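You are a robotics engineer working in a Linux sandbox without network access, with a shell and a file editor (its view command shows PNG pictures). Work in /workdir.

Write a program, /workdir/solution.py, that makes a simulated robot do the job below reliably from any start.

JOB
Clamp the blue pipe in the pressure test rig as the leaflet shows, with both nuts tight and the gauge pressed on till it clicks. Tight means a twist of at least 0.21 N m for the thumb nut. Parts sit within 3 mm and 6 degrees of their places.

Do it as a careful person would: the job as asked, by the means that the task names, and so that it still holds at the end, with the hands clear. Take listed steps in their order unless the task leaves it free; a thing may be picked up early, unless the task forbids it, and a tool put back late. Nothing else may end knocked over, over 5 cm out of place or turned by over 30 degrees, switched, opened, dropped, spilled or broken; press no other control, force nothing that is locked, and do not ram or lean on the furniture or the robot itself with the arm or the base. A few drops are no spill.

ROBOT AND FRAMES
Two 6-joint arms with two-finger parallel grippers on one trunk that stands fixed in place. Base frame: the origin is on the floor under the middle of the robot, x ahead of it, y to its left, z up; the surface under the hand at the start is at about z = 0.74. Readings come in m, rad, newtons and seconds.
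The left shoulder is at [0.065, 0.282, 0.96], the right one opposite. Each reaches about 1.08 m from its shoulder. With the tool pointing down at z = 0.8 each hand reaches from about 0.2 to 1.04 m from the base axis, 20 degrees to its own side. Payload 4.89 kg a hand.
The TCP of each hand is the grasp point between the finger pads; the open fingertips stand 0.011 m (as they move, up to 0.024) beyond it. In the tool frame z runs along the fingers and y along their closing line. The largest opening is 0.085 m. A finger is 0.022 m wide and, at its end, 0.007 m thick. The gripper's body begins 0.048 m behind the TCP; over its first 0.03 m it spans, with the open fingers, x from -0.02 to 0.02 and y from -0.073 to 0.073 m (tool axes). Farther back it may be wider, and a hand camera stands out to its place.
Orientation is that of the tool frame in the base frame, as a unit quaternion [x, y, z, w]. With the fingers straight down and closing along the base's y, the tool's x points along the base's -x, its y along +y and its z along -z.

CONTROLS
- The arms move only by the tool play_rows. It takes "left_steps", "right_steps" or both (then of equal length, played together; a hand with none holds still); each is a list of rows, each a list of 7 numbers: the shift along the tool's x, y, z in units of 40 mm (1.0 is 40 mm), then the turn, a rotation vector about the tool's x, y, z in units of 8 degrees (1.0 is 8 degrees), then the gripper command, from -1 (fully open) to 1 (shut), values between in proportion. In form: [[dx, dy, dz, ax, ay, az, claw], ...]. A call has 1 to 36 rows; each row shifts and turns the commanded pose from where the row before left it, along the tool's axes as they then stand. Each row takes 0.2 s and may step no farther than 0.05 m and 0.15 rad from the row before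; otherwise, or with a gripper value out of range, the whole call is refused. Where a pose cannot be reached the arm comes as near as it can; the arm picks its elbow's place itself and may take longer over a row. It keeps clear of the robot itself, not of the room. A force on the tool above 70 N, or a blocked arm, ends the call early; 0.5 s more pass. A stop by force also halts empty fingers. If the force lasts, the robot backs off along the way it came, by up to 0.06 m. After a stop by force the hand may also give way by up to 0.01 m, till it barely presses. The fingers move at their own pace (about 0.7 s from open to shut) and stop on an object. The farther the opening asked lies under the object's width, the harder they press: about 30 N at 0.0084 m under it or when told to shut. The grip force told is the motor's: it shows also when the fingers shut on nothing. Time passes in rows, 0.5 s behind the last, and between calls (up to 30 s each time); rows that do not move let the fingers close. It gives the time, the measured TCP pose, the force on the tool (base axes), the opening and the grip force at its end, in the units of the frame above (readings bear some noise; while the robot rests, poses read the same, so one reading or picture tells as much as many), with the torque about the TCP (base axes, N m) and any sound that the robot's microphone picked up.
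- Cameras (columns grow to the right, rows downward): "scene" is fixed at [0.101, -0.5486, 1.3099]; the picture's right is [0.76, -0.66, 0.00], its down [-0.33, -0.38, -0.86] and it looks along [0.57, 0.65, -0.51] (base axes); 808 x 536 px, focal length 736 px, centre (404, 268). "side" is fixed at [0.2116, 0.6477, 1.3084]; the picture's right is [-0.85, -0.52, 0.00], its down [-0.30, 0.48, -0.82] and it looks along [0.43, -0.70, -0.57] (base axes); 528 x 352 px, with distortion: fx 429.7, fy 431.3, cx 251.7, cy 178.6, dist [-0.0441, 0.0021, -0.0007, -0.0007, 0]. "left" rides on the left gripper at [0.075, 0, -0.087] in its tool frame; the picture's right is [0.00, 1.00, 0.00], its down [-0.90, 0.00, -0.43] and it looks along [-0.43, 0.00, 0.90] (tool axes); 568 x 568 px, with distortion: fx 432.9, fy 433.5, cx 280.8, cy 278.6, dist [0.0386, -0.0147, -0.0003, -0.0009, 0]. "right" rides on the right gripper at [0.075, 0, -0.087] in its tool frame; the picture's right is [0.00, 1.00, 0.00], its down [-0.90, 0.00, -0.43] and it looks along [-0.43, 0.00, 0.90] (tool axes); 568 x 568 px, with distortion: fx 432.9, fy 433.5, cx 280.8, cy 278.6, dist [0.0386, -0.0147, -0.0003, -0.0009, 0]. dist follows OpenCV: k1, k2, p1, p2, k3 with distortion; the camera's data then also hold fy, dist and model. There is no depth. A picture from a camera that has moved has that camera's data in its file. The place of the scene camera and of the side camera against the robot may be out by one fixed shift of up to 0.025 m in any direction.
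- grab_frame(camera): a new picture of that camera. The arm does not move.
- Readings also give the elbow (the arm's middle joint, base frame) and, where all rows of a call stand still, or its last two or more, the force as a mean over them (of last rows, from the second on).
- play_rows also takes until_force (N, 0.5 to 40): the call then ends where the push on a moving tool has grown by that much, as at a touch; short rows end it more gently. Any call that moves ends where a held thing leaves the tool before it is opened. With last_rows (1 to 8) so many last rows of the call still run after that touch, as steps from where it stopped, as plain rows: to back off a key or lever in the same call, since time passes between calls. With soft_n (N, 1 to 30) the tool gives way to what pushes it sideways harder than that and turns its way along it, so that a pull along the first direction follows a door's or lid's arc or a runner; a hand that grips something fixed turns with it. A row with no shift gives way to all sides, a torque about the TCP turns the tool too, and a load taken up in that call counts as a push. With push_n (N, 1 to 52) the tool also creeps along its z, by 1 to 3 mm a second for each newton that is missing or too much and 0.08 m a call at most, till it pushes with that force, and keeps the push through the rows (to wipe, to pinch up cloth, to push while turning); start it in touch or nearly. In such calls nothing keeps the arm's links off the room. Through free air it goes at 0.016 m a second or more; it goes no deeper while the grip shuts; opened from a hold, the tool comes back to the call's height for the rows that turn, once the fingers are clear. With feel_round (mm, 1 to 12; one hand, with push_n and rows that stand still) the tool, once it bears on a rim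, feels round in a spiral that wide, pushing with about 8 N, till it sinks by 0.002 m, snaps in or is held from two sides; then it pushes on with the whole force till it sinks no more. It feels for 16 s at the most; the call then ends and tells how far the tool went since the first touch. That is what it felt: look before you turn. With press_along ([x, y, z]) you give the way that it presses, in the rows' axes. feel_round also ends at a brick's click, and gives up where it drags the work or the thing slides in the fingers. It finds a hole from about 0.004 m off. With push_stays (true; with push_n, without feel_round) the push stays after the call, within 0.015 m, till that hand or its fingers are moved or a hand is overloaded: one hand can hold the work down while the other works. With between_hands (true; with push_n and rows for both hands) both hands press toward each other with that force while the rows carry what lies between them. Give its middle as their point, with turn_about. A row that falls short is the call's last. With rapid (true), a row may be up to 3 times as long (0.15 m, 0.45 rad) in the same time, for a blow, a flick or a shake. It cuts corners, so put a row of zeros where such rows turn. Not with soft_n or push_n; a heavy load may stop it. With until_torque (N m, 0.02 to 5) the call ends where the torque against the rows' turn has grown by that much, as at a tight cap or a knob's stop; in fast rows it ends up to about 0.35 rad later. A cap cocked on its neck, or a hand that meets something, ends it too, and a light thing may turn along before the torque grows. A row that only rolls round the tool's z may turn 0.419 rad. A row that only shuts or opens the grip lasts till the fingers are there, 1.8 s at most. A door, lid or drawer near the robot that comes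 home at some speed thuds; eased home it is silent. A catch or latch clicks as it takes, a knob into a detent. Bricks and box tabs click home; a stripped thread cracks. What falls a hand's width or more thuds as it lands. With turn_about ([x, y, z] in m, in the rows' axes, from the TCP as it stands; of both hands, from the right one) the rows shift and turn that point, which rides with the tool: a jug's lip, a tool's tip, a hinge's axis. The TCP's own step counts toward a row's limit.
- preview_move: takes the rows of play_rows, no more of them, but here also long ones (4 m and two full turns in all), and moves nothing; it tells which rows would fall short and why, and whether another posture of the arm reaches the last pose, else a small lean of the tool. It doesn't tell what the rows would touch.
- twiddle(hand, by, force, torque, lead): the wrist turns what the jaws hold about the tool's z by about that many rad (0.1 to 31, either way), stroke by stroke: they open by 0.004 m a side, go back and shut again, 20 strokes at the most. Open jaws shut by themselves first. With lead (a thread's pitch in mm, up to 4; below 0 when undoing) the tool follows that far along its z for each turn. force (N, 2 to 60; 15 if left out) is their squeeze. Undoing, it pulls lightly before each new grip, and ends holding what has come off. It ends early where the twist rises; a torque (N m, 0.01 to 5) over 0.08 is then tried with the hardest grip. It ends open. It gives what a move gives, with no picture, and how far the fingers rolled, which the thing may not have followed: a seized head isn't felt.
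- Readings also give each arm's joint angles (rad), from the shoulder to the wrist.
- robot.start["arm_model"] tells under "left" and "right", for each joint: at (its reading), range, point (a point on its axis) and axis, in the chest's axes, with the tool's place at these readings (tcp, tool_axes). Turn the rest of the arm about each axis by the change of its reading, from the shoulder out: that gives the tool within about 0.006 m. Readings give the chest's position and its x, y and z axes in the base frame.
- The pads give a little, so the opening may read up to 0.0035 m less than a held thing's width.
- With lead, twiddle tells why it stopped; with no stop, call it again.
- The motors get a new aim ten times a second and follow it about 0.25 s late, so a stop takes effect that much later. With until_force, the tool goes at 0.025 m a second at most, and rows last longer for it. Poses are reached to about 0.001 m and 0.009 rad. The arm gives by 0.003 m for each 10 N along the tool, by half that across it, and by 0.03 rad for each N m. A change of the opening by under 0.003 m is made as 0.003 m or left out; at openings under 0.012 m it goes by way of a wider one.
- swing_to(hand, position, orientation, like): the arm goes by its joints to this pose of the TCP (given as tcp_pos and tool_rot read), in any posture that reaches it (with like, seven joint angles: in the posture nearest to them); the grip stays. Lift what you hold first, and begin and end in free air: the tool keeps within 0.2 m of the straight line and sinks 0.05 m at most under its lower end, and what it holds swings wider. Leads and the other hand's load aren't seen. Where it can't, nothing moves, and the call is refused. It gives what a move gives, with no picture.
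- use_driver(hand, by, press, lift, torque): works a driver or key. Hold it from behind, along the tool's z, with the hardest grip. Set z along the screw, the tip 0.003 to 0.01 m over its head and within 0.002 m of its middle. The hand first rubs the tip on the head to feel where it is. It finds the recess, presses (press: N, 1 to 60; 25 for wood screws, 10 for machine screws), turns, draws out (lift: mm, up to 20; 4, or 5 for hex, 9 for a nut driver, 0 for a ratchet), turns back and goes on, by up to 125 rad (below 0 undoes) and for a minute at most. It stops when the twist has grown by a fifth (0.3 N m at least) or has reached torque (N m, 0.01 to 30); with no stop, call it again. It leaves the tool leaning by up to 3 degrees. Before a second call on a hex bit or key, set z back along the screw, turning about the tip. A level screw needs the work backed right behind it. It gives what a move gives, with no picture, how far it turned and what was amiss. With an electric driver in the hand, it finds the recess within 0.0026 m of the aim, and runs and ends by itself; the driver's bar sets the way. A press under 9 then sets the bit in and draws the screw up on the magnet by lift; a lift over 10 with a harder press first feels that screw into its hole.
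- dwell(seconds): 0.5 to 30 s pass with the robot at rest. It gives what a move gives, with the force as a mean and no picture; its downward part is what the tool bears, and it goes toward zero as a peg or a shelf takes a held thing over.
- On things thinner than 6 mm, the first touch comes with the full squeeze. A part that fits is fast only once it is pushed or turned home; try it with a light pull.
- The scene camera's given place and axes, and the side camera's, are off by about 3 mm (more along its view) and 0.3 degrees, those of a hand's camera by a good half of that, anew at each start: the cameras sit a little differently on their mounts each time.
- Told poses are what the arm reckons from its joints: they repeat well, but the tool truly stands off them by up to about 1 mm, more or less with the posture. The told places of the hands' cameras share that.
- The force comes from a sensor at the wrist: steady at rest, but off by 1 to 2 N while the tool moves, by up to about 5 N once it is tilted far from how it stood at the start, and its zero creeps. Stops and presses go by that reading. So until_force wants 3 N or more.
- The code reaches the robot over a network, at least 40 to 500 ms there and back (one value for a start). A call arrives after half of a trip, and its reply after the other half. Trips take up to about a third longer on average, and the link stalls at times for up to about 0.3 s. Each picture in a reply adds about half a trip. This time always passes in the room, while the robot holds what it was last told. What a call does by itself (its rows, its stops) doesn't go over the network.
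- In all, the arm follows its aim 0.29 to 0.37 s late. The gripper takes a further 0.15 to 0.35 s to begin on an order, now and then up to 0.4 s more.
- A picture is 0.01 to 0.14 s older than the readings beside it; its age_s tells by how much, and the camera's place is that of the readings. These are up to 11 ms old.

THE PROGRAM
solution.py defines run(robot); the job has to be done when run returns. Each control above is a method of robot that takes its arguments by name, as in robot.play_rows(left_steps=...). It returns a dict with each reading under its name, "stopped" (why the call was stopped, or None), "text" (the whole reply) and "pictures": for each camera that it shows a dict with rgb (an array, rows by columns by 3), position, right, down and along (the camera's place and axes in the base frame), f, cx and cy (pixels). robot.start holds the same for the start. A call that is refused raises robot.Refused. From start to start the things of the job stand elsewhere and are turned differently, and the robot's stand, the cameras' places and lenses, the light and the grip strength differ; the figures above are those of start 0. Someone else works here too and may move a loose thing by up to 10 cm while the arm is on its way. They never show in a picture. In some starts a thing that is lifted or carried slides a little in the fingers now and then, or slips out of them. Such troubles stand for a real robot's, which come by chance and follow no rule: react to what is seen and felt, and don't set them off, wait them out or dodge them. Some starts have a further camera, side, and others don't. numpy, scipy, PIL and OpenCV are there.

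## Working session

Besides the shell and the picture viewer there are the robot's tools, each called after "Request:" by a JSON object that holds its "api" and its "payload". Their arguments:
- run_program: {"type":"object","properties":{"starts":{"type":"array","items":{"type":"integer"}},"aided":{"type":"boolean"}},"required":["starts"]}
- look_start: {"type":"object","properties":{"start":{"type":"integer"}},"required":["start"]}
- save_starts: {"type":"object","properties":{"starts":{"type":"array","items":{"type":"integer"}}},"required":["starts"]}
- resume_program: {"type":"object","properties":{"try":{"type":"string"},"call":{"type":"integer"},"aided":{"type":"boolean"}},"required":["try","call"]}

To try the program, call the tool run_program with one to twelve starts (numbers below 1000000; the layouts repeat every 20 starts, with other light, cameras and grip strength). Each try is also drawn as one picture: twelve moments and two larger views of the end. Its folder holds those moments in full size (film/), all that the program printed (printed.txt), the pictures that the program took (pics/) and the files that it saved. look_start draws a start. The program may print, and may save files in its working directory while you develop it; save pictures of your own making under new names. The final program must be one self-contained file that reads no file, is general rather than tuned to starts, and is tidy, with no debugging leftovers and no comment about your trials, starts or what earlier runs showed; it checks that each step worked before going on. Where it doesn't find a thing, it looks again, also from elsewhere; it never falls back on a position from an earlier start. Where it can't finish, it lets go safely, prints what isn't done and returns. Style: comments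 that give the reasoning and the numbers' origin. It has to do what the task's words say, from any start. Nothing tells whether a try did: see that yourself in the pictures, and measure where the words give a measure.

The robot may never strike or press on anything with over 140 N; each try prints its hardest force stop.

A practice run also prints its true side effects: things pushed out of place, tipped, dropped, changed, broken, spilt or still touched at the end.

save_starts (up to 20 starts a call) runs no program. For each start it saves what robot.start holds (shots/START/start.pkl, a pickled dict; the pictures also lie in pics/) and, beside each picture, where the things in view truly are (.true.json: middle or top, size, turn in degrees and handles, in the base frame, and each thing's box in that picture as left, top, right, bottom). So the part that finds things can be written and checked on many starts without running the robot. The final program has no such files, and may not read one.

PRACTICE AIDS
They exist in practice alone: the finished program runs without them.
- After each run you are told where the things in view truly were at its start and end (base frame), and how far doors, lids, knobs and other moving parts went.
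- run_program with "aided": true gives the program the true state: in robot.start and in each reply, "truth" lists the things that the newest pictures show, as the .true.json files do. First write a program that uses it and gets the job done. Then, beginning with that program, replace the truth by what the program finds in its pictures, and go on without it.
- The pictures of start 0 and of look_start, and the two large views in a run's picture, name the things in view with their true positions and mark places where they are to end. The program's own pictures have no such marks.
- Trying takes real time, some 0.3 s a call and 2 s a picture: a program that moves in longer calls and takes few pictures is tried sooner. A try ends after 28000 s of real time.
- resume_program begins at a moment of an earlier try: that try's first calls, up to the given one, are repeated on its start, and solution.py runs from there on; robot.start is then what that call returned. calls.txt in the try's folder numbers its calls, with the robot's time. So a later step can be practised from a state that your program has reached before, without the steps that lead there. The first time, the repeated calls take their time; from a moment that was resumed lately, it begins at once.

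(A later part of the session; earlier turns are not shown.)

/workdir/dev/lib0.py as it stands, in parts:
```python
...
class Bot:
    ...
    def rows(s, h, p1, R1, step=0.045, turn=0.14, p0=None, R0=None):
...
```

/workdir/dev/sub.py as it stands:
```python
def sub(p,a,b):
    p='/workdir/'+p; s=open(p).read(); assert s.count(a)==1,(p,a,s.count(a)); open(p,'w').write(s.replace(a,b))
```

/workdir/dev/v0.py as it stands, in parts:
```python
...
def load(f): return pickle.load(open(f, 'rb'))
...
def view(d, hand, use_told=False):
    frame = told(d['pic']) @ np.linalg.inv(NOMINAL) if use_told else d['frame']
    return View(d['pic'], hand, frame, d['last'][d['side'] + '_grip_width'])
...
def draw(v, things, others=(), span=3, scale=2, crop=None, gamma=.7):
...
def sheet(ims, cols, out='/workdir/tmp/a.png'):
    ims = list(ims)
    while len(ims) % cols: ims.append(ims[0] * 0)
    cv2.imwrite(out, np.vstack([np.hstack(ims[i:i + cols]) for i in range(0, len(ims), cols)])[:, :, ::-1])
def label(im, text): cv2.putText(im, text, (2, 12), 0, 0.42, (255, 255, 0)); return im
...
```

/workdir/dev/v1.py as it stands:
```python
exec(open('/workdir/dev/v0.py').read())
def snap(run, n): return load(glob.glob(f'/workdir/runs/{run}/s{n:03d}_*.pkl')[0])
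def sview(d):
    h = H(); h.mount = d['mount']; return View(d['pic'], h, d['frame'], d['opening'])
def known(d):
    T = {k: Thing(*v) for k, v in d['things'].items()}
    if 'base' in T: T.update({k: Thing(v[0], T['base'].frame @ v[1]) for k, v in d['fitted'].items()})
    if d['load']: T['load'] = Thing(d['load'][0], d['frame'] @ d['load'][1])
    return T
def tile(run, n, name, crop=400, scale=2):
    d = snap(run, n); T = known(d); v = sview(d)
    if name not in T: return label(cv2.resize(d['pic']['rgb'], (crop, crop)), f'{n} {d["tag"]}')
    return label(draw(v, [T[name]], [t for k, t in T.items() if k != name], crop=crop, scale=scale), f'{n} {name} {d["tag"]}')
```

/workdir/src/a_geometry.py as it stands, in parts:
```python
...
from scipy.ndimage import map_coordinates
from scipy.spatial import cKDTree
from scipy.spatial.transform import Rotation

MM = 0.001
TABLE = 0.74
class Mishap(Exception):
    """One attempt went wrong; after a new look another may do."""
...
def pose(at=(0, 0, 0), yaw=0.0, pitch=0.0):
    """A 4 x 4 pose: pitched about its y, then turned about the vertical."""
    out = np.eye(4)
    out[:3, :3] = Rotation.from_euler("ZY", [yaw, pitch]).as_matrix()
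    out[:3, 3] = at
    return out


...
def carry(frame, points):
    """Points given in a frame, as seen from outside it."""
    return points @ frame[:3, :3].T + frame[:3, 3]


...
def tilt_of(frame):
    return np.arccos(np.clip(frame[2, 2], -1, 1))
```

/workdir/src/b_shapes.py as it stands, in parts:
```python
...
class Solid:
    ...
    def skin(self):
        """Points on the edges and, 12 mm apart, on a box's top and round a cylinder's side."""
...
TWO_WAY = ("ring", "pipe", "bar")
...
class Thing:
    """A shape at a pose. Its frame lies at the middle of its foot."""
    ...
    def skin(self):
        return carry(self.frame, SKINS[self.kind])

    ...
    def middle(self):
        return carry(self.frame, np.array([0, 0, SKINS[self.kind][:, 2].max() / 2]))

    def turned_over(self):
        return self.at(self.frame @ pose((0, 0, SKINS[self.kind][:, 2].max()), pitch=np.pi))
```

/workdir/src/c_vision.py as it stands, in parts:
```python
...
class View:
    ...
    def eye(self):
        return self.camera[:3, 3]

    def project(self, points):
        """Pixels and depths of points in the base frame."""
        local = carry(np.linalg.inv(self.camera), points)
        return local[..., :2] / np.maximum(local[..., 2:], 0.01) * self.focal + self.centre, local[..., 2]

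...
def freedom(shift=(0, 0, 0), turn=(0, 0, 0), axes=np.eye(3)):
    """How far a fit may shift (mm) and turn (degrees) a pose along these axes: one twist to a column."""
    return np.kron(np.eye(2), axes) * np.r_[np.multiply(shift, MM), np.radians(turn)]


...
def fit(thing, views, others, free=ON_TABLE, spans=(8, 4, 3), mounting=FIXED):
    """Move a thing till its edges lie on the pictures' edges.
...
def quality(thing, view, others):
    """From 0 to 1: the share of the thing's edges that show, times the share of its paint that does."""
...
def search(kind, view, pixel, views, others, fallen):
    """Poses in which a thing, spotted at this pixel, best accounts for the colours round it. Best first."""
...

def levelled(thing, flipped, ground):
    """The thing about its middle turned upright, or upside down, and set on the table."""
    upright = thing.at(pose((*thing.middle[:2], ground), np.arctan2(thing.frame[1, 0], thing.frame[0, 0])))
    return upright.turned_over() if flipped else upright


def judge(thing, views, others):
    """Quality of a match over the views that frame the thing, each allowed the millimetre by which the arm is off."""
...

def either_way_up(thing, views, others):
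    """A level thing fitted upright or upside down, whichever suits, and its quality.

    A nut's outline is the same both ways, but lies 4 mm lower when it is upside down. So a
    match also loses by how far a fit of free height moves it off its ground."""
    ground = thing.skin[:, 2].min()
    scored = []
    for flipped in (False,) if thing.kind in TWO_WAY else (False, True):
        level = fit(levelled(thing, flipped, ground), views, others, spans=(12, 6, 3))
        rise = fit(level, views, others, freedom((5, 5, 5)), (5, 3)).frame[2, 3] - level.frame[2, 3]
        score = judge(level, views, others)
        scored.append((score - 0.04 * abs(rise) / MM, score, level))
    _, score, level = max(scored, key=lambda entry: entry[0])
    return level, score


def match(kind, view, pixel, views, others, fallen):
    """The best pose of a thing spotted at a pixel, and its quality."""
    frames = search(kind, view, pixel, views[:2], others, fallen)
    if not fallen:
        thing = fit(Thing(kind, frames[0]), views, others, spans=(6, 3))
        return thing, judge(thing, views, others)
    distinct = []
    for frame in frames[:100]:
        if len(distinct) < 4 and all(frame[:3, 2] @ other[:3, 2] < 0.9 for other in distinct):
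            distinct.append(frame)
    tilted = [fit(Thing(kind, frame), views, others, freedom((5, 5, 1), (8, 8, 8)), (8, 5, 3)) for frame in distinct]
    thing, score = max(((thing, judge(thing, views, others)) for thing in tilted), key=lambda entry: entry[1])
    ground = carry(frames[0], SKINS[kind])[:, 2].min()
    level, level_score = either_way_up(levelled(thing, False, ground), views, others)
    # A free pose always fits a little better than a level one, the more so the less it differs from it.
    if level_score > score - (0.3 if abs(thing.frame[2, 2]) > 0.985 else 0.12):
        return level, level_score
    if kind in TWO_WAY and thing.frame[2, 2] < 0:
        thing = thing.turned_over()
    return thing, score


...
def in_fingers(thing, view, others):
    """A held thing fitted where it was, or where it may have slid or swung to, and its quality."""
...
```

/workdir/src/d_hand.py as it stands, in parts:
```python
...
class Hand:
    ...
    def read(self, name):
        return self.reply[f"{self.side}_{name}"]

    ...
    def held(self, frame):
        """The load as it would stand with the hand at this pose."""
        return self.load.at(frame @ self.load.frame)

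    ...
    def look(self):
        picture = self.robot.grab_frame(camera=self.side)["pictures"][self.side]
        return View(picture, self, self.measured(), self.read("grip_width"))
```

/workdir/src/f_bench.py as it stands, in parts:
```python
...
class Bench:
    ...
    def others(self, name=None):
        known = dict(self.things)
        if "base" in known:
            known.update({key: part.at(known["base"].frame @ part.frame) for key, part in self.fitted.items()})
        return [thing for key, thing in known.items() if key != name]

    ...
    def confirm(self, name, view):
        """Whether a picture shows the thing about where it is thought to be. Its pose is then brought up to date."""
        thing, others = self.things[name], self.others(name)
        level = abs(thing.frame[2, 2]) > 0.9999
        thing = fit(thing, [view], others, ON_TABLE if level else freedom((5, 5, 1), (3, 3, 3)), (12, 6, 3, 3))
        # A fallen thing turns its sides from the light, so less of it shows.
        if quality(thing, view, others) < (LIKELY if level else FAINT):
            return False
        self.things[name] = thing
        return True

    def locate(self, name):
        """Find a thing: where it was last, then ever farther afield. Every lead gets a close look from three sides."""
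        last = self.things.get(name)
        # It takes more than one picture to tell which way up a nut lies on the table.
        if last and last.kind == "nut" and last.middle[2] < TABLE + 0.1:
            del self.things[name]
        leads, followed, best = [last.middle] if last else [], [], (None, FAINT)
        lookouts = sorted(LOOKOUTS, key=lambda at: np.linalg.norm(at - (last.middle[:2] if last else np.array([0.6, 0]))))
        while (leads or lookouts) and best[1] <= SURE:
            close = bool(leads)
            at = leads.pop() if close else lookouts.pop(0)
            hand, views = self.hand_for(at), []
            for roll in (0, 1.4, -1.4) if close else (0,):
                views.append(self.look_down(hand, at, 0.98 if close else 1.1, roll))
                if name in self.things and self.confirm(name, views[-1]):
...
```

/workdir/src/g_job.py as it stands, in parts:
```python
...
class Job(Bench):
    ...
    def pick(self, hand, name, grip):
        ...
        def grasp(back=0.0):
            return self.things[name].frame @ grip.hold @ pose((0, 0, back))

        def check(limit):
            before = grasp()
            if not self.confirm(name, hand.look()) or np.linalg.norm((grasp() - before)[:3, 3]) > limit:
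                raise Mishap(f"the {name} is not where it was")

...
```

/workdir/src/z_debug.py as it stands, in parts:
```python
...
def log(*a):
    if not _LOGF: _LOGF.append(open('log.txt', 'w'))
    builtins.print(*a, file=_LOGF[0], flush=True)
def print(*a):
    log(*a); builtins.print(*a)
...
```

```bash
cd /workdir; cat > dev/lg.py <<'E'
"""python3 dev/lg.py RUN FROM_PATTERN [N] [truth name]: compact log with the truth at each picture"""
import sys, re, pickle, glob
run, pat = sys.argv[1], sys.argv[2]; N = int(sys.argv[3]); nm = sys.argv[4] if len(sys.argv) > 4 else None; mode = sys.argv[5] if len(sys.argv) > 5 else ''
L = open(f'/workdir/runs/{run}/log.txt').read().split('\n'); i = next(k for k, l in enumerate(L) if re.search(pat, l)); c = 0
for l in L[i:]:
    if '<travel' in l and 'stopped' not in l or (mode == 'q' and l.startswith('      #') and 'stopped' not in l): continue
    m = re.match(r'   picture (\d+)', l)
    if m and nm:
        d = pickle.load(open(glob.glob(f'/workdir/runs/{run}/s{int(m[1]):03d}_*')[0], 'rb'))
        l += ' ' + ' '.join(f"{t['centre']} t{t['tilt']}" for t in d['truth'] or [] if nm in t['name'])
    l = re.sub(r'stopped in row (\d+) \(\w+ hand\): ', r'STOP\1 ', l).replace('the force on the tool changed by as much as was asked', 'force').split('; the commanded')[0]
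    print(re.sub(r' +', ' ', l)[:190]); c += 1
    if c >= N: break
E
python3 dev/lg.py 019_start21 'CONFIRM bar True.*0.888' 70 nut q
```

```text
 CONFIRM bar True q 0.78 [0.666 0.1036 0.888 ] yaw 17 tilt 0.0 [0.6 0.4 0. ]
 picture 39 look_down-locate [0.839, -0.155, 0.747] t0 [0.909, -0.07, 0.747] t0
 picture 40 look_down-locate [0.839, -0.155, 0.747] t0 [0.909, -0.07, 0.747] t0
 picture 41 look_down-locate [0.839, -0.155, 0.747] t0 [0.909, -0.07, 0.747] t0
 FIND nut q 0.74 [ 0.909 -0.0696 0.7545] yaw -74 tilt 180.0 1s
PLAN nut 1 right direct False thing tilt 180 hand [ 0.9013 -0.0719 0.7669] yaw 16 tilt 42.0 pitch -42 opening 0.048 room 0.025 bonus -0.007
 picture 42 check-pick [0.839, -0.155, 0.747] t0 [0.909, -0.07, 0.747] t0
 CONFIRM nut 1 True q 0.48 [ 0.9159 -0.0676 0.7545] yaw 16 tilt 180.0 [6.9 2. 0. ]
 picture 43 check-pick [0.839, -0.155, 0.747] t0 [0.909, -0.07, 0.747] t0
 CONFIRM nut 1 True q 0.46 [ 0.9155 -0.0672 0.7545] yaw 16 tilt 180.0 [-0.4 0.4 0. ]
 picture 44 set_down-unload [0.839, -0.155, 0.747] t0 [0.524, -0.126, 0.801] t90
 HELD nut q 0.51 was 0.34 [0.6 0. 1.2] 7.8
 SLID nut [0.6 0. 1.2] 7.8
 #178 301.1 r move<set_down<unload [ 0.515 -0.1117 0.7652] yaw 120 tilt 40.3 F [1.1, 0.6, 1.1] Tz -0.09 w 0.0276 29.2 STOP7 force
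 picture 45 look_down-locate [0.839, -0.155, 0.747] t0 [0.524, -0.126, 0.754] t90
 picture 46 look_down-locate [0.839, -0.155, 0.747] t0 [0.524, -0.126, 0.754] t90
 picture 47 look_down-locate [0.839, -0.155, 0.747] t0 [0.524, -0.126, 0.754] t90
 FIND nut q 0.74 [ 0.5276 -0.1323 0.7519] yaw 116 tilt 90.5 2s
PLAN nut 1 right direct False thing tilt 90 hand [ 0.5181 -0.1128 0.768 ] yaw -64 tilt 36.0 pitch -36 opening 0.048 room 0.093 bonus 0.004
 picture 48 check-pick [0.839, -0.155, 0.747] t0 [0.524, -0.126, 0.754] t90
 CONFIRM nut 1 True q 0.87 [ 0.5269 -0.1313 0.7542] yaw -63 tilt 88.2 [-0.7 1. 2.2]
 picture 49 check-pick [0.839, -0.155, 0.747] t0 [0.524, -0.126, 0.754] t90
 CONFIRM nut 1 True q 0.90 [ 0.5263 -0.1299 0.7548] yaw -64 tilt 86.9 [-0.6 1.4 0.6]
 picture 50 set_down-unload [0.839, -0.155, 0.747] t0 [0.52, -0.121, 0.786] t2
 HELD nut q 0.86 was 0.85 [-0.1 0. -0.4] 0.7
 #203 348.6 r move<set_down<unload [ 0.5342 -0.1122 0.7628] yaw 30 tilt 54.6 F [0.6, 0.9, 2.6] Tz 0.08 w 0.0271 29.1 STOP6 force
 picture 51 look_down-locate [0.839, -0.155, 0.747] t0 [0.519, -0.121, 0.747] t0
 picture 52 look_down-locate [0.839, -0.155, 0.747] t0 [0.519, -0.121, 0.747] t0
 picture 53 look_down-locate [0.839, -0.155, 0.747] t0 [0.519, -0.121, 0.747] t0
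 FIND nut q 0.69 [ 0.5192 -0.1209 0.7545] yaw 133 tilt 180.0 2s
PLAN nut 1 right direct False thing tilt 180 hand [ 0.5114 -0.1227 0.7669] yaw 13 tilt 42.0 pitch -42 opening 0.048 room 0.151 bonus -0.007
 picture 54 check-pick [0.839, -0.155, 0.747] t0 [0.519, -0.121, 0.747] t0
 CONFIRM nut 1 True q 0.50 [ 0.526 -0.1194 0.7545] yaw 16 tilt 180.0 [6.8 1.5 0. ]
 picture 55 check-pick [0.839, -0.155, 0.747] t0 [0.519, -0.121, 0.747] t0
 CONFIRM nut 1 True q 0.51 [ 0.5266 -0.12 0.7545] yaw 16 tilt 180.0 [ 0.6 -0.6 0. ]
 picture 56 set_down-unload [0.839, -0.155, 0.747] t0 [0.524, -0.126, 0.8] t90
 HELD nut q 0.50 was 0.44 [ 2.7 -0. -12.4] 14.2
 #228 395.8 r move<set_down<unload [ 0.5137 -0.109 0.764 ] yaw 120 tilt 48.1 F [-0.1, 0.4, 2.9] Tz -0.02 w 0.0276 28.5 STOP7 force
 picture 57 look_down-locate [0.839, -0.155, 0.747] t0 [0.545, -0.112, 0.754] t90
 picture 58 look_down-locate [0.839, -0.155, 0.747] t0 [0.545, -0.112, 0.754] t90
 picture 59 look_down-locate [0.839, -0.155, 0.747] t0 [0.545, -0.112, 0.754] t90
 FIND nut q 0.74 [ 0.5494 -0.1183 0.7519] yaw -60 tilt 91.2 3s
PLAN nut 1 right direct False thing tilt 91 hand [ 0.5385 -0.0995 0.7679] yaw -60 tilt 36.0 pitch -36 opening 0.048 room 0.077 bonus 0.004
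 picture 60 check-pick [0.839, -0.155, 0.747] t0 [0.545, -0.112, 0.754] t90
 CONFIRM nut 1 True q 0.88 [ 0.5483 -0.1174 0.7544] yaw -59 tilt 88.4 [-1.1 0.9 2.5]
 picture 61 check-pick [0.839, -0.155, 0.747] t0 [0.545, -0.112, 0.754] t90
 CONFIRM nut 1 True q 0.90 [ 0.5479 -0.1163 0.7549] yaw -59 tilt 86.7 [-0.3 1.1 0.4]
 picture 62 set_down-unload [0.839, -0.155, 0.747] t0 [0.519, -0.121, 0.786] t2
 HELD nut q 0.86 was 0.86 [-0.1 0.1 -0.4] 0.2
 #253 443.8 r move<set_down<unload [ 0.5337 -0.1124 0.7635] yaw 30 tilt 55.1 F [0.6, 1.7, 0.9] Tz 0.12 w 0.0271 29.1 STOP7 force
 picture 63 look_down-locate [0.839, -0.155, 0.747] t0 [0.519, -0.121, 0.747] t0
 picture 64 look_down-locate [0.839, -0.155, 0.747] t0 [0.519, -0.121, 0.747] t0
 picture 65 look_down-locate [0.839, -0.155, 0.747] t0 [0.519, -0.121, 0.747] t0
 FIND nut q 0.74 [ 0.5187 -0.1215 0.7545] yaw -148 tilt 180.0 3s
PLAN nut 1 right direct False thing tilt 180 hand [ 0.511 -0.1239 0.7669] yaw 17 tilt 42.0 pitch -42 opening 0.048 room 0.152 bonus -0.007
 picture 66 check-pick [0.839, -0.155, 0.747] t0 [0.519, -0.121, 0.747] t0
 CONFIRM nut 1 True q 0.49 [ 0.5254 -0.1196 0.7545] yaw 17 tilt 180.0 [6.6 2. 0. ]
 picture 67 check-pick [0.839, -0.155, 0.747] t0 [0.519, -0.121, 0.747] t0
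 CONFIRM nut 1 True q 0.54 [ 0.5264 -0.1201 0.7545] yaw 20 tilt 180.0 [ 1. -0.6 0. ]
 picture 68 set_down-unload [0.839, -0.155, 0.747] t0 [0.524, -0.126, 0.8] t90
 HELD nut q 0.53 was 0.41 [0.5 0. 1.2] 7.5
 #278 491.8 r move<set_down<unload [ 0.5141 -0.1093 0.7641] yaw 120 tilt 48.1 F [-0.2, 0.3, 2.9] Tz -0.02 w 0.0276 29.0 STOP7 force
 picture 69 look_down-locate [0.839, -0.155, 0.747] t0 [0.505, -0.109, 0.747] t180
 picture 70 look_down-locate [0.839, -0.155, 0.747] t0 [0.505, -0.109, 0.747] t180
 picture 71 look_down-locate [0.839, -0.155, 0.747] t0 [0.505, -0.109, 0.747] t180
 FIND nut q 0.64 [ 0.5043 -0.109 0.7545] yaw -148 tilt 180.0 3s
PLAN nut 1 right direct False thing tilt 180 hand [ 0.4966 -0.1114 0.7669] yaw 17 tilt 42.0 pitch -42 opening 0.048 room 0.151 bonus -0.007
 picture 72 check-pick [0.839, -0.155, 0.747] t0 [0.505, -0.109, 0.747] t180
 CONFIRM nut 1 True q 0.88 [ 0.505 -0.1092 0.7545] yaw 21 tilt 180.0 [ 0.7 -0.2 0. ]
 picture 73 check-pick [0.839, -0.155, 0.747] t0 [0.505, -0.109, 0.747] t180
```

```bash
cd /workdir; cat > tmp/t20.py <<'E'
exec(open('/workdir/dev/v1.py').read())
def nutdata():
    out=[]
    for f in sorted(glob.glob('/workdir/runs/01[7-9]_start*/s[0-9]*.pkl')+glob.glob('/workdir/runs/02*_start*/s[0-9]*.pkl')):
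        if not ('locate' in f or 'check-pick' in f): continue
        d=load(f)
        for t in d['truth'] or []:
            if t['name']=='thumb nut' and t['centre'][2]<.75 and t['tilt'] in (0,180):
                F=d['frame']; tip=F[:3,3]-F[:3,2]*(F[2,3]-.747)/F[2,2]
                if np.hypot(*(tip[:2]-t['centre'][:2]))<.035: out.append((f,t))
    return out
E
python3 - <<'E'
exec(open('/workdir/tmp/t20.py').read())
D=nutdata(); print(len(D), sum(t['tilt']==180 for f,t in D))
inv=[x for x in D if x[1]['tilt']==180]; up=[x for x in D if x[1]['tilt']==0]
ims=[]
for f,t in inv[::max(1,len(inv)//16)][:16]+up[::len(up)//24][:24]:
    d=load(f); v=sview(d); px,dep=v.project(np.array(t['centre'])); r=int(.02*433/dep)
    im=cv2.resize(cv2.getRectSubPix(d['pic']['rgb'],(2*r,2*r),tuple(map(float,px))),(150,150),interpolation=cv2.INTER_CUBIC)
    ims.append(label(im,f"{f.split('/')[3][-2:]} t{t['tilt']} {dep:.2f}"))
sheet(ims,8)
E
```

```text
104 22
```

View /workdir/tmp/a.png

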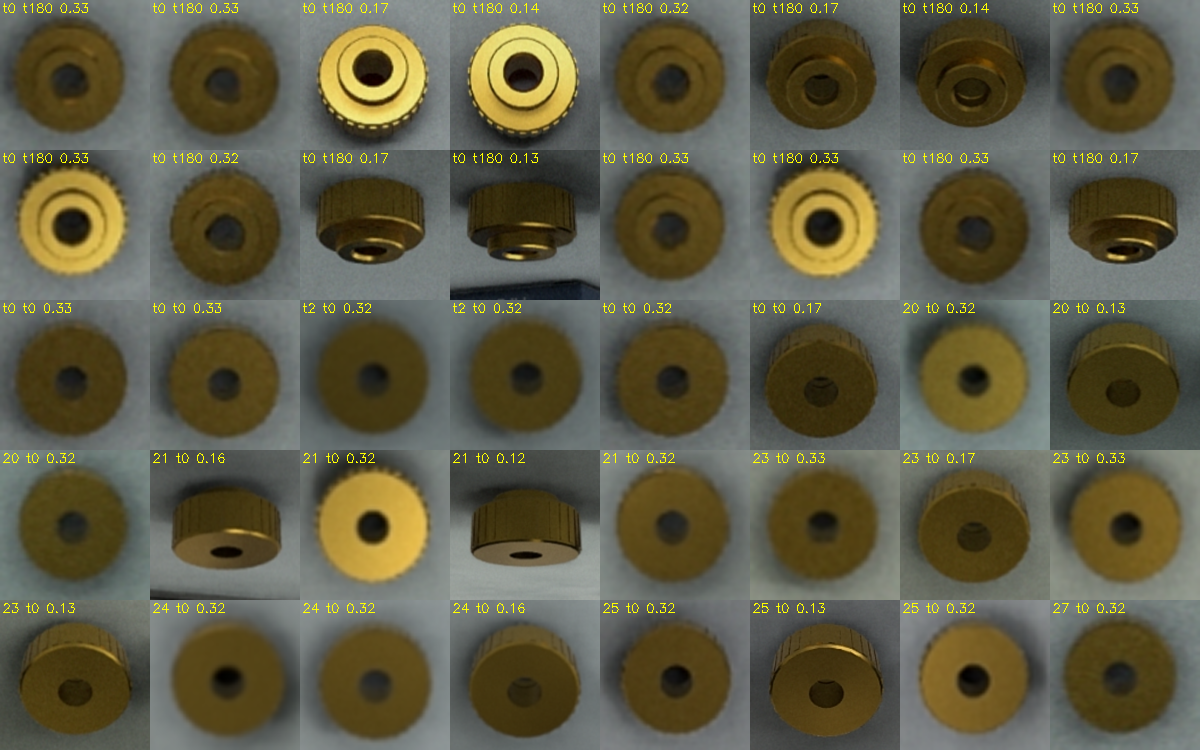

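```bash
cd /workdir; cat >> tmp/t20.py <<'E'
def uneven(nut, view):
    r, a = np.meshgrid(np.arange(5.5, 12, .5) * MM, np.radians(np.arange(0, 360, 6)))
    px = view.project(carry(nut.frame, np.stack([r * np.cos(a), r * np.sin(a), 14.5 * MM + 0 * r], axis=2)))[0]
    b = map_coordinates(view.rgb.sum(axis=2), [px[..., 1], px[..., 0]], order=1, mode='nearest')
    from scipy.ndimage import uniform_filter1d
    b = np.log(uniform_filter1d(b, 5, axis=0, mode='wrap'))
    k = np.arange(b.shape[1]); c = np.polyfit(k, b.T, 1); res = b - (np.outer(c[0], k) + c[1][:, None])
    return np.median(res.std(axis=1)), np.percentile(res.std(axis=1), 75)
E
python3 - <<'E'
exec(open('/workdir/tmp/t20.py').read())
D=nutdata(); rows=[]
for f,t in D:
    d=load(f); v=sview(d); T=known(d); others=[x for x in T.values() if np.linalg.norm(x.middle-t['centre'])>.02]
    n=Thing('nut',pose((*t['centre'][:2],TABLE))); n=fit(n,[v],others,spans=(12,6,3,3))
    dep=np.linalg.norm(n.middle-v.eye); ang=np.degrees(np.arccos((v.eye[2]-n.middle[2])/dep))
    rows.append((dep>.22,t['tilt'],round(ang),f.split('/')[3][-2:],*np.round(np.array(uneven(n,v))*1000).astype(int)))
for far in (0,1):
  for tilt in (0,180):
    print('far',far,'tilt',tilt,' '.join(f'{r[3]}@{r[2]}:{r[4]}/{r[5]}' for r in rows if r[0]==far and r[1]==tilt))
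E
```

```text
far 0 tilt 0 t0@27:12/17 t0@34:12/14 t0@27:16/19 t0@34:11/14 t2@27:7/8 t2@34:6/7 t2@27:6/7 t2@34:6/7 t0@28:13/16 t0@34:15/17 20@27:12/15 20@35:10/12 20@27:10/13 20@35:12/13 21@66:11/25 21@72:20/55 21@66:9/16 21@73:10/43 21@66:8/26 21@73:15/54 23@27:10/12 23@34:8/9 23@27:9/11 23@35:10/12 24@28:3/5 24@36:3/4 24@28:4/5 24@36:4/5 25@27:6/7 25@35:6/7 25@27:7/9 25@35:7/7 27@27:21/23 27@34:20/24 27@27:15/18 27@34:14/16
far 0 tilt 180 t0@20:315/376 t0@12:283/345 t0@27:116/181 t0@34:122/226 t0@66:100/178 t0@73:134/226 t0@66:85/146 t0@73:196/229 21@65:108/172 21@73:156/247
far 1 tilt 0 t0@13:10/13 t0@13:7/11 t2@13:6/8 t2@13:6/9 t0@13:9/12 t0@17:5/6 t0@10:8/10 20@13:7/8 20@13:8/10 20@13:8/11 20@13:9/11 20@13:8/9 20@13:8/11 21@13:6/8 21@13:4/5 21@13:6/9 21@12:6/8 21@12:5/6 21@13:5/7 23@13:9/13 23@13:6/9 23@14:7/11 23@14:6/9 23@13:7/8 23@14:6/8 24@14:4/6 24@14:4/8 24@14:6/8 24@14:3/4 24@14:6/15 24@14:4/5 25@13:7/8 25@13:6/7 25@13:4/6 25@13:6/8 25@13:5/6 25@13:4/6 27@13:8/12 27@13:7/9 27@13:8/11 27@13:11/14 27@13:12/15 27@13:9/11 28@13:7/9 28@13:8/10 28@13:8/10
far 1 tilt 180 t0@13:44/59 t0@13:34/53 t0@13:58/80 t0@13:44/76 t0@14:138/172 t0@12:33/48 t0@13:46/63 t0@13:116/138 t0@13:30/44 21@11:52/73 21@16:129/161 21@9:45/55
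```

```bash
cd /workdir; python3 - <<'E'
exec(open('dev/sub.py').read())
s=open('src/c_vision.py').read()
a=s.index('def either_way_up('); b=s.index('def match(')
s=s[:a]+'''def collar_up(nut, view):
    """Whether a nut that was fitted upright is upside down: its outline is the same, but its top is no even face.

    Along a radius, grain makes the brightness waver by 1 or 2 %; the collar, by 4 % from 0.33 m and 11 % from 0.15 m."""
    radii = np.arange(5.5, 12, 0.5)
    angles = np.radians(np.arange(0, 360, 6))[:, None]
    face = np.stack(np.broadcast_arrays(radii * np.cos(angles), radii * np.sin(angles), 14.5), axis=2) * MM
    x, y = np.moveaxis(view.project(carry(nut.frame, face))[0], 2, 0)
    bright = map_coordinates(view.rgb.sum(axis=2), [y, x], order=1, mode="nearest").reshape(12, 5, -1).mean(axis=1)
    wavering = detrend(np.log(bright + 0.01)).std(axis=1)
    return np.median(wavering) * np.linalg.norm(nut.middle - view.eye) > 0.007


def either_way_up(thing, views, others):
    """A level thing fitted upright or upside down, whichever suits, and its quality."""
    ground = thing.skin[:, 2].min()
    levels = [fit(levelled(thing, flipped, ground), views, others, spans=(12, 6, 3, 3))
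              for flipped in ((False,) if thing.kind in TWO_WAY else (False, True))]
    if thing.kind == "nut":
        levels = [levels[round(np.mean([collar_up(levels[0], view) for view in views]))]]
    return max(((level, judge(level, views, others)) for level in levels), key=lambda entry: entry[1])


'''+s[b:]
open('src/c_vision.py','w').write(s)
sub('src/a_geometry.py','from scipy.spatial import cKDTree\n','from scipy.signal import detrend\nfrom scipy.spatial import cKDTree\n')
sub('src/f_bench.py','''        # It takes more than one picture to tell which way up a nut lies on the table.
        if last and last.kind == "nut" and last.middle[2] < TABLE + 0.1:
            del self.things[name]
''','')
sub('src/g_job.py','''            before = grasp()
            if not self.confirm(name, hand.look()) or np.linalg.norm((grasp() - before)[:3, 3]) > limit:
''','''            before, view, thing = grasp(), hand.look(), self.things[name]
            if thing.kind == "nut" and is_level(thing):
                seen = either_way_up(thing, [view], self.others(name))[0]
                if seen.frame[2, 2] * thing.frame[2, 2] < 0:
                    self.things[name] = seen
                    raise Mishap(f"{name} lies the other way up")
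            if not self.confirm(name, view) or np.linalg.norm((grasp() - before)[:3, 3]) > limit:
''')
sub('src/f_bench.py','''        level = abs(thing.frame[2, 2]) > 0.9999
''','''        level = is_level(thing)
''')
sub('src/c_vision.py','def levelled(','''def is_level(thing):
    return abs(thing.frame[2, 2]) > 0.9999


def levelled(''')
E
python3 - <<'E'
exec(open('/workdir/tmp/t20.py').read())
D=nutdata(); bad=0
for f,t in D:
    d=load(f); v=sview(d); T=known(d); others=[x for x in T.values() if np.linalg.norm(x.middle-t['centre'])>.02]
    for fl in (0,1):
        n=Thing('nut',pose((*t['centre'][:2],TABLE))); n=n.turned_over() if fl else n; n=fit(n,[v],others,spans=(12,6,3,3))
        r,q=either_way_up(n,[v],others)
        if (r.frame[2,2]<0)!=(t['tilt']==180): print(f,fl,q); bad+=1
print('bad',bad,len(D))
E
python3 dev/lg.py 019_start28 'PLAN ring' 60 ring
```

```text
bad 0 104
PLAN ring left direct True thing tilt 0 hand [0.6367 0.2813 0.7684] yaw -5 tilt 0.0 pitch -0 opening 0.022 room 0.052 bonus 0.016
 #40 78.3 l grip<pick<handle [0.6339 0.2587 0.9807] yaw -3 tilt 0.3 F [0.3, -0.2, 0.9] Tz -0.02 w 0.0219 0.0
 picture 19 check-pick [0.634, 0.259, 0.745] t0
 CONFIRM ring True q 0.83 [0.6345 0.259 0.74 ] yaw -5 tilt 0.0 [-0.2 -0.6 0. ]
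 #44 82.6 l move<go<pick [0.6367 0.2809 0.7884] yaw -5 tilt 0.4 F [0.0, 0.2, 1.1] Tz 0.01 w 0.0219 0.0
 #45 84.2 l move<pick<handle [0.6366 0.2806 0.7691] yaw -5 tilt 0.3 F [0.0, -0.7, 0.7] Tz -0.01 w 0.0219 0.2
 picture 20 check-pick [0.634, 0.259, 0.745] t0
 CONFIRM ring True q 0.80 [0.6347 0.2589 0.74 ] yaw -3 tilt 0.0 [ 0.2 -0.1 0. ]
 #47 86.2 l grip<pick<handle [0.6365 0.2806 0.7691] yaw -5 tilt 0.3 F [0.0, -0.8, 0.7] Tz -0.01 w 0.0092 30.6
 #48 87.2 l move<go<pick [0.6362 0.2809 0.7883] yaw -5 tilt 0.2 F [0.2, -0.2, -0.1] Tz -0.03 w 0.0092 31.0
 picture 21 check_load-put_on [0.681, 0.094, 0.951] t0
 HELD ring q 0.85 was 0.50 [ 0.5 -0.5 0.5] -0.2
 SIGHT ring q 0.90 [-0. -0.6 0. ] [0.6831 0.1231 0.758 ] yaw 81 tilt 0.0
 #52 94.5 l move<go<put_on [0.7048 0.1223 0.9747] yaw -94 tilt 0.2 F [-0.4, -1.2, 0.8] Tz -0.01 w 0.0092 31.3
 #53 101.0 l move<go<put_on [0.7049 0.122 0.8369] yaw -94 tilt 0.1 F [0.3, -0.2, 0.9] Tz 0.0 w 0.0092 31.0
 picture 22 check_load-put_on [0.683, 0.123, 0.813] t0
 HELD ring q 0.63 was 0.43 [ 2.5 -0.3 -1.9] -11.2
 SLID ring [ 2.5 -0.3 -1.9] -11.2
 #55 102.6 l move<go<settle [0.7052 0.118 0.8262] yaw -94 tilt 11.2 F [-0.5, -0.8, -0.3] Tz -0.01 w 0.0089 30.6
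 #56 103.6 l move<go<settle [0.7055 0.1184 0.8247] yaw -94 tilt 10.9 F [-0.3, -0.2, 1.8] Tz -0.01 w 0.0089 31.2
 #57 104.7 l move<go<settle [0.7046 0.1177 0.8243] yaw -94 tilt 10.6 F [-4.5, 0.1, 7.9] Tz -0.19 w 0.0089 31.1
 #58 106.1 l force<lower<put_on [0.7047 0.1178 0.8243] yaw -93 tilt 10.6 F [-3.4, 0.7, 7.7] Tz -0.17 w 0.0089 30.9
 #59 107.3 l move<lower<put_on [0.7046 0.1182 0.8243] yaw -94 tilt 10.9 F [-0.1, -0.7, 1.0] Tz -0.03 w 0.0089 30.7 STOP3 force
 #60 108.8 l force<lower<put_on [0.7045 0.118 0.8248] yaw -94 tilt 11.2 F [-0.3, -1.3, 0.9] Tz -0.05 w 0.0089 31.2
 #61 109.8 l move<lower<put_on [0.7046 0.118 0.8247] yaw -94 tilt 11.1 F [0.0, -1.0, 0.9] Tz 0.02 w 0.0089 31.2
 #62 110.7 l move<lower<put_on [0.7044 0.118 0.8247] yaw -94 tilt 11.0 F [-1.1, -1.3, -0.4] Tz -0.04 w 0.0089 31.3 STOP1 force
 LOWER ring left 11.8
 picture 23 check_load-put_on [0.683, 0.125, 0.802] t12
 HELD ring q 0.80 was 0.28 [-2.2 -0.5 2.4] 9.9
 SLID ring [-2.2 -0.5 2.4] 9.9
 #64 116.7 l move<put_on<handle [0.7079 0.1199 0.811 ] yaw -93 tilt 6.1 F [0.5, -1.2, 2.2] Tz 0.0 w 0.0089 30.5 the left tool went since the first touch: [0.0032, 0.0022, -0.0139] STOP4 it s
 #65 118.1 l force<lower<put_on [0.7079 0.1199 0.811 ] yaw -93 tilt 6.3 F [0.1, -1.2, 1.2] Tz 0.0 w 0.0089 30.5
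 #66 119.5 l move<lower<put_on [0.7079 0.1199 0.811 ] yaw -93 tilt 6.3 F [-0.2, -0.8, 1.7] Tz 0.0 w 0.0089 30.9 STOP3 force
 LOWER ring left 0.5
 #67 121.0 l grip<release<put_on [0.7081 0.1195 0.8114] yaw -93 tilt 6.0 F [0.8, -2.0, 1.9] Tz 0.0 w 0.0232 0.1
 #70 126.0 l grip<press_ring<handle [0.683 0.1224 0.9695] yaw -59 tilt 0.5 F [0.4, -0.7, 0.0] Tz -0.03 w 0.0443 0.1
 #71 128.3 l move<go<press_ring [0.6834 0.1225 0.8307] yaw -59 tilt 0.3 F [0.5, 0.0, 0.3] Tz 0.0 w 0.0443 0.1
 #72 130.9 l move<press_ring<handle [0.6839 0.1227 0.8124] yaw -59 tilt 0.1 F [-0.7, 0.2, 3.1] Tz -0.05 w 0.0448 0.8 STOP10 force
 #75 137.0 l grip<press_ring<handle [0.683 0.123 0.9696] yaw 41 tilt 0.1 F [0.4, -0.5, 0.4] Tz -0.03 w 0.0448 0.0
 #76 139.2 l move<go<press_ring [0.6827 0.1228 0.8301] yaw 41 tilt 0.1 F [0.1, -0.7, 0.7] Tz -0.01 w 0.0443 0.0
 #77 142.1 l move<press_ring<handle [0.6841 0.1216 0.8112] yaw 41 tilt 0.5 F [-0.6, -1.5, 3.4] Tz -0.04 w 0.0451 1.2 STOP11 force
 #80 148.2 l grip<look_down<locate [0.6828 0.1228 0.9798] yaw -14 tilt 0.3 F [-0.1, -0.9, 0.6] Tz -0.05 w 0.0848 0.0
 picture 24 look_down-locate [0.668, 0.064, 0.969] t1
 CONFIRM ring False q 0.00 [0.6831 0.1231 0.758 ] yaw -94 tilt 0.0 [0. 0. 0.]
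 picture 25 look_down-locate [0.686, 0.078, 0.775] t28
 CONFIRM ring False q 0.02 [0.6831 0.1231 0.758 ] yaw -94 tilt 0.0 [0. 0. 0.]
 picture 26 look_down-locate [0.686, 0.078, 0.775] t28
 CONFIRM ring False q 0.03 [0.6831 0.1231 0.758 ] yaw -94 tilt 0.0 [0. 0. 0.]
 FIND ring q 0.42 [ 0.7751 -0.0076 0.7869] yaw 86 tilt 80.4 2s
 picture 27 look_down-locate [0.686, 0.078, 0.775] t28
 picture 28 look_down-locate [0.686, 0.078, 0.775] t28
 picture 29 look_down-locate [0.686, 0.078, 0.775] t28
 FIND ring q 0.40 [0.6857 0.0807 0.7697] yaw -46 tilt 27.3 2s
 picture 30 look_down-locate [0.686, 0.078, 0.775] t28
 picture 31 look_down-locate [0.686, 0.078, 0.775] t28
 picture 32 look_down-locate [0.686, 0.078, 0.775] t28
 FIND ring q 0.52 [0.6862 0.0801 0.7704] yaw -138 tilt 27.3 2s
Stopped: the ring lies where no hand can take it. Not done: fit the ring, fit the pipe, fit the plug, fit the bar, fit the nut 1, fit the nut 2, tighten the nuts, press the gauge on.
turns cpu 19
```

```bash
cd /workdir; python3 dev/lg.py 019_start26 'PLAN ring' 22 ring q;  python3 - <<'E'
exec(open('/workdir/dev/v1.py').read())
ims=[]
for R,n in [('019_start28',21),('019_start28',22),('019_start26',22),('019_start25',22)]:
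    d=snap(R,n); T=known(d); v=sview(d); held=T.pop('load'); others=list(T.values()); ax=v.frame[:3,:3]
    a=fit(held,[v],others,freedom((3,1,3),(0,0,0),ax),(10,6,3,3)); b=fit(held,[v],others,freedom((3, 0.3, 3), (0.3, 3, 0.3),ax),(10,6,3,3)); c,q=in_fingers(held,v,others)
    print(R,n,[round(quality(x,v,others),2) for x in (held,a,b,c)],[(((x.frame-held.frame)[:3,3]@ax/MM).round(1),round(np.degrees(tilt_of(x.frame)),1)) for x in (a,b,c)])
    ims+= [label(draw(v,[x],others,crop=400,scale=1.5),f'{R} {n}') for x in (a,c)]
sheet(ims,4)
E
```

```text
PLAN ring right direct True thing tilt 0 hand [0.5929 0.1981 0.7684] yaw 46 tilt 0.0 pitch -0 opening 0.022 room 0.043 bonus 0.016
 picture 9 look_down-use [0.609, 0.182, 0.745] t0
 picture 10 look_down-use [0.609, 0.182, 0.745] t0
 picture 11 look_down-use [0.609, 0.182, 0.745] t0
 picture 12 check-pick [0.609, 0.182, 0.745] t0
 CONFIRM ring True q 0.85 [0.609 0.1816 0.74 ] yaw 47 tilt 0.0 [ 0.5 -1.3 0. ]
 picture 13 check-pick [0.609, 0.182, 0.745] t0
 CONFIRM ring True q 0.84 [0.6091 0.1817 0.74 ] yaw 43 tilt 0.0 [0.1 0.1 0. ]
 picture 14 check_load-put_on [0.501, -0.389, 0.949] t1
 HELD ring q 0.77 was 0.55 [ 0.5 -0.7 -0.1] -0.7
 SIGHT ring q 0.88 [0.3 0.5 0. ] [ 0.4923 -0.3594 0.758 ] yaw 104 tilt 0.0
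 picture 15 check_load-put_on [0.492, -0.359, 0.819] t0
 HELD ring q 0.60 was 0.03 [ 3.5 -0.6 3.2] -12.2
 SLID ring [ 3.5 -0.6 3.2] -12.2
 #47 93.3 r move<lower<put_on [ 0.5148 -0.3522 0.8125] yaw -71 tilt 11.4 F [1.9, 4.0, -0.1] Tz 0.1 w 0.0087 33.6 STOP3 force
 #50 97.6 r move<lower<put_on [ 0.5147 -0.3529 0.8121] yaw -71 tilt 11.4 F [2.4, 4.8, 1.4] Tz 0.09 w 0.0087 34.1 STOP4 force
 #53 101.8 r move<lower<put_on [ 0.5148 -0.3524 0.8121] yaw -71 tilt 11.6 F [2.3, 3.6, 0.5] Tz 0.11 w 0.0087 34.0 STOP3 force
 #56 106.2 r move<lower<put_on [ 0.515 -0.3528 0.8118] yaw -71 tilt 11.5 F [2.0, 4.8, 1.4] Tz 0.11 w 0.0087 33.7 STOP4 force
 #59 110.5 r move<lower<put_on [ 0.5152 -0.3532 0.8117] yaw -71 tilt 11.7 F [3.5, 3.8, 1.2] Tz 0.02 w 0.0087 34.3 STOP3 force
 #62 114.9 r move<lower<put_on [ 0.5154 -0.3533 0.8118] yaw -71 tilt 11.8 F [2.2, 2.9, 1.1] Tz -0.03 w 0.0087 33.6 STOP4 force
 #65 119.2 r move<lower<put_on [ 0.5152 -0.3533 0.8121] yaw -71 tilt 11.8 F [3.4, 4.2, 1.3] Tz -0.03 w 0.0087 34.0 STOP3 force
 #68 123.5 r move<lower<put_on [ 0.5154 -0.3534 0.812 ] yaw -71 tilt 11.8 F [2.3, 4.1, 0.0] Tz -0.06 w 0.0087 34.4 STOP4 force
019_start28 21 [np.float64(0.5), np.float64(0.83), np.float64(0.85), np.float64(0.85)] [(array([ 0.5, -0.5,  0.5]), np.float64(0.1)), (array([ 0.5, -0.5,  0.5]), np.float64(0.2)), (array([ 0.5, -0.5,  0.5]), np.float64(0.2))]
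019_start28 22 [np.float64(0.43), np.float64(0.64), np.float64(0.54), np.float64(0.63)] [(array([-1.1, -0.7,  2.8]), np.float64(0.1)), (array([ 0.7, -0.3, -0. ]), np.float64(0.8)), (array([ 2.5, -0.3, -1.9]), np.float64(11.1))]
019_start26 22 [np.float64(0.57), np.float64(0.71), np.float64(0.71), np.float64(0.71)] [(array([-1.4, -0.1,  1.8]), np.float64(0.1)), (array([-1.5, -0. ,  1.9]), np.float64(0.1)), (array([-1.5, -0. ,  1.9]), np.float64(0.1))]Traceback (most recent call last):
  File "<stdin>", line 4, in <module>
KeyError: 'load'
```

View /workdir/tmp/a.png

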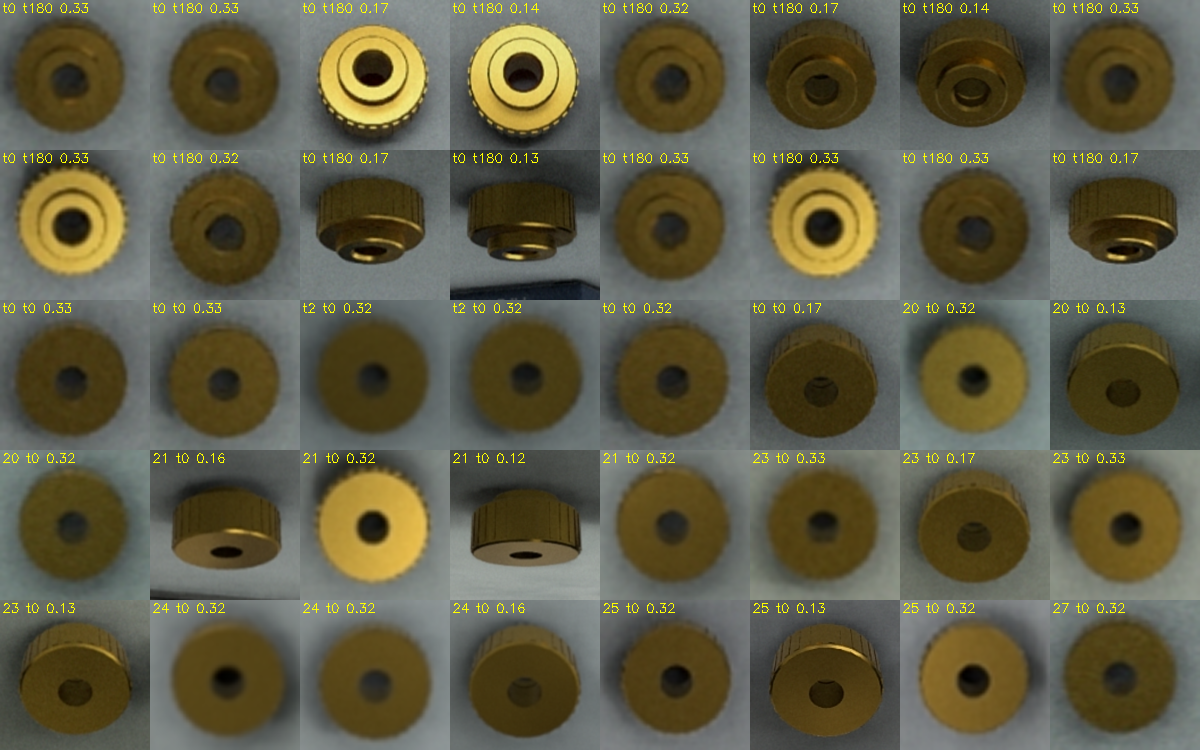

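```bash
cd /workdir; grep -B2 "^  SLID" runs/019_start2[35]/log.txt | grep picture;  python3 - <<'E'
exec(open('/workdir/dev/v1.py').read())
ims=[]
for R,n in [('019_start28',21),('019_start28',22),('019_start26',14),('019_start26',15)]:
    d=snap(R,n); T=known(d); v=sview(d); held=T.pop('load'); others=list(T.values()); ax=v.frame[:3,:3]
    a=fit(held,[v],others,freedom((3,1,3),(0,0,0),ax),(10,6,3,3)); b=fit(held,[v],others,freedom((3, 0.3, 3), (0.3, 3, 0.3),ax),(10,6,3,3)); c,q=in_fingers(held,v,others)
    print(R,n,np.round([quality(x,v,others) for x in (held,a,b,c)],2),*[f'{((x.frame-held.frame)[:3,3]@ax/MM).round(1)} {np.degrees(tilt_of(x.frame)):.1f};' for x in (a,b,c)])
    ims+= [label(draw(v,[x],others,crop=400,scale=1.5),f'{R} {n}') for x in (held,a,c)]
sheet(ims[3:],3)
E
```

```text
runs/019_start23/log.txt-   picture 14 check_load-put_on
runs/019_start25/log.txt-   picture 15 check_load-put_on
019_start28 21 [0.5  0.83 0.85 0.85] [ 0.5 -0.5  0.5] 0.1; [ 0.5 -0.5  0.5] 0.2; [ 0.5 -0.5  0.5] 0.2;
019_start28 22 [0.43 0.64 0.54 0.63] [-1.1 -0.7  2.8] 0.1; [ 0.7 -0.3 -0. ] 0.8; [ 2.5 -0.3 -1.9] 11.1;
019_start26 14 [0.55 0.78 0.77 0.77] [ 0.4 -0.8 -0.1] 0.2; [ 0.5 -0.7 -0.1] 0.9; [ 0.5 -0.7 -0.1] 0.9;
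019_start26 15 [0.03 0.67 0.56 0.6 ] [ 0.7 -0.6  5.5] 0.3; [ 3.6 -0.4  2. ] 0.7; [ 3.5 -0.6  3.2] 12.1;
```

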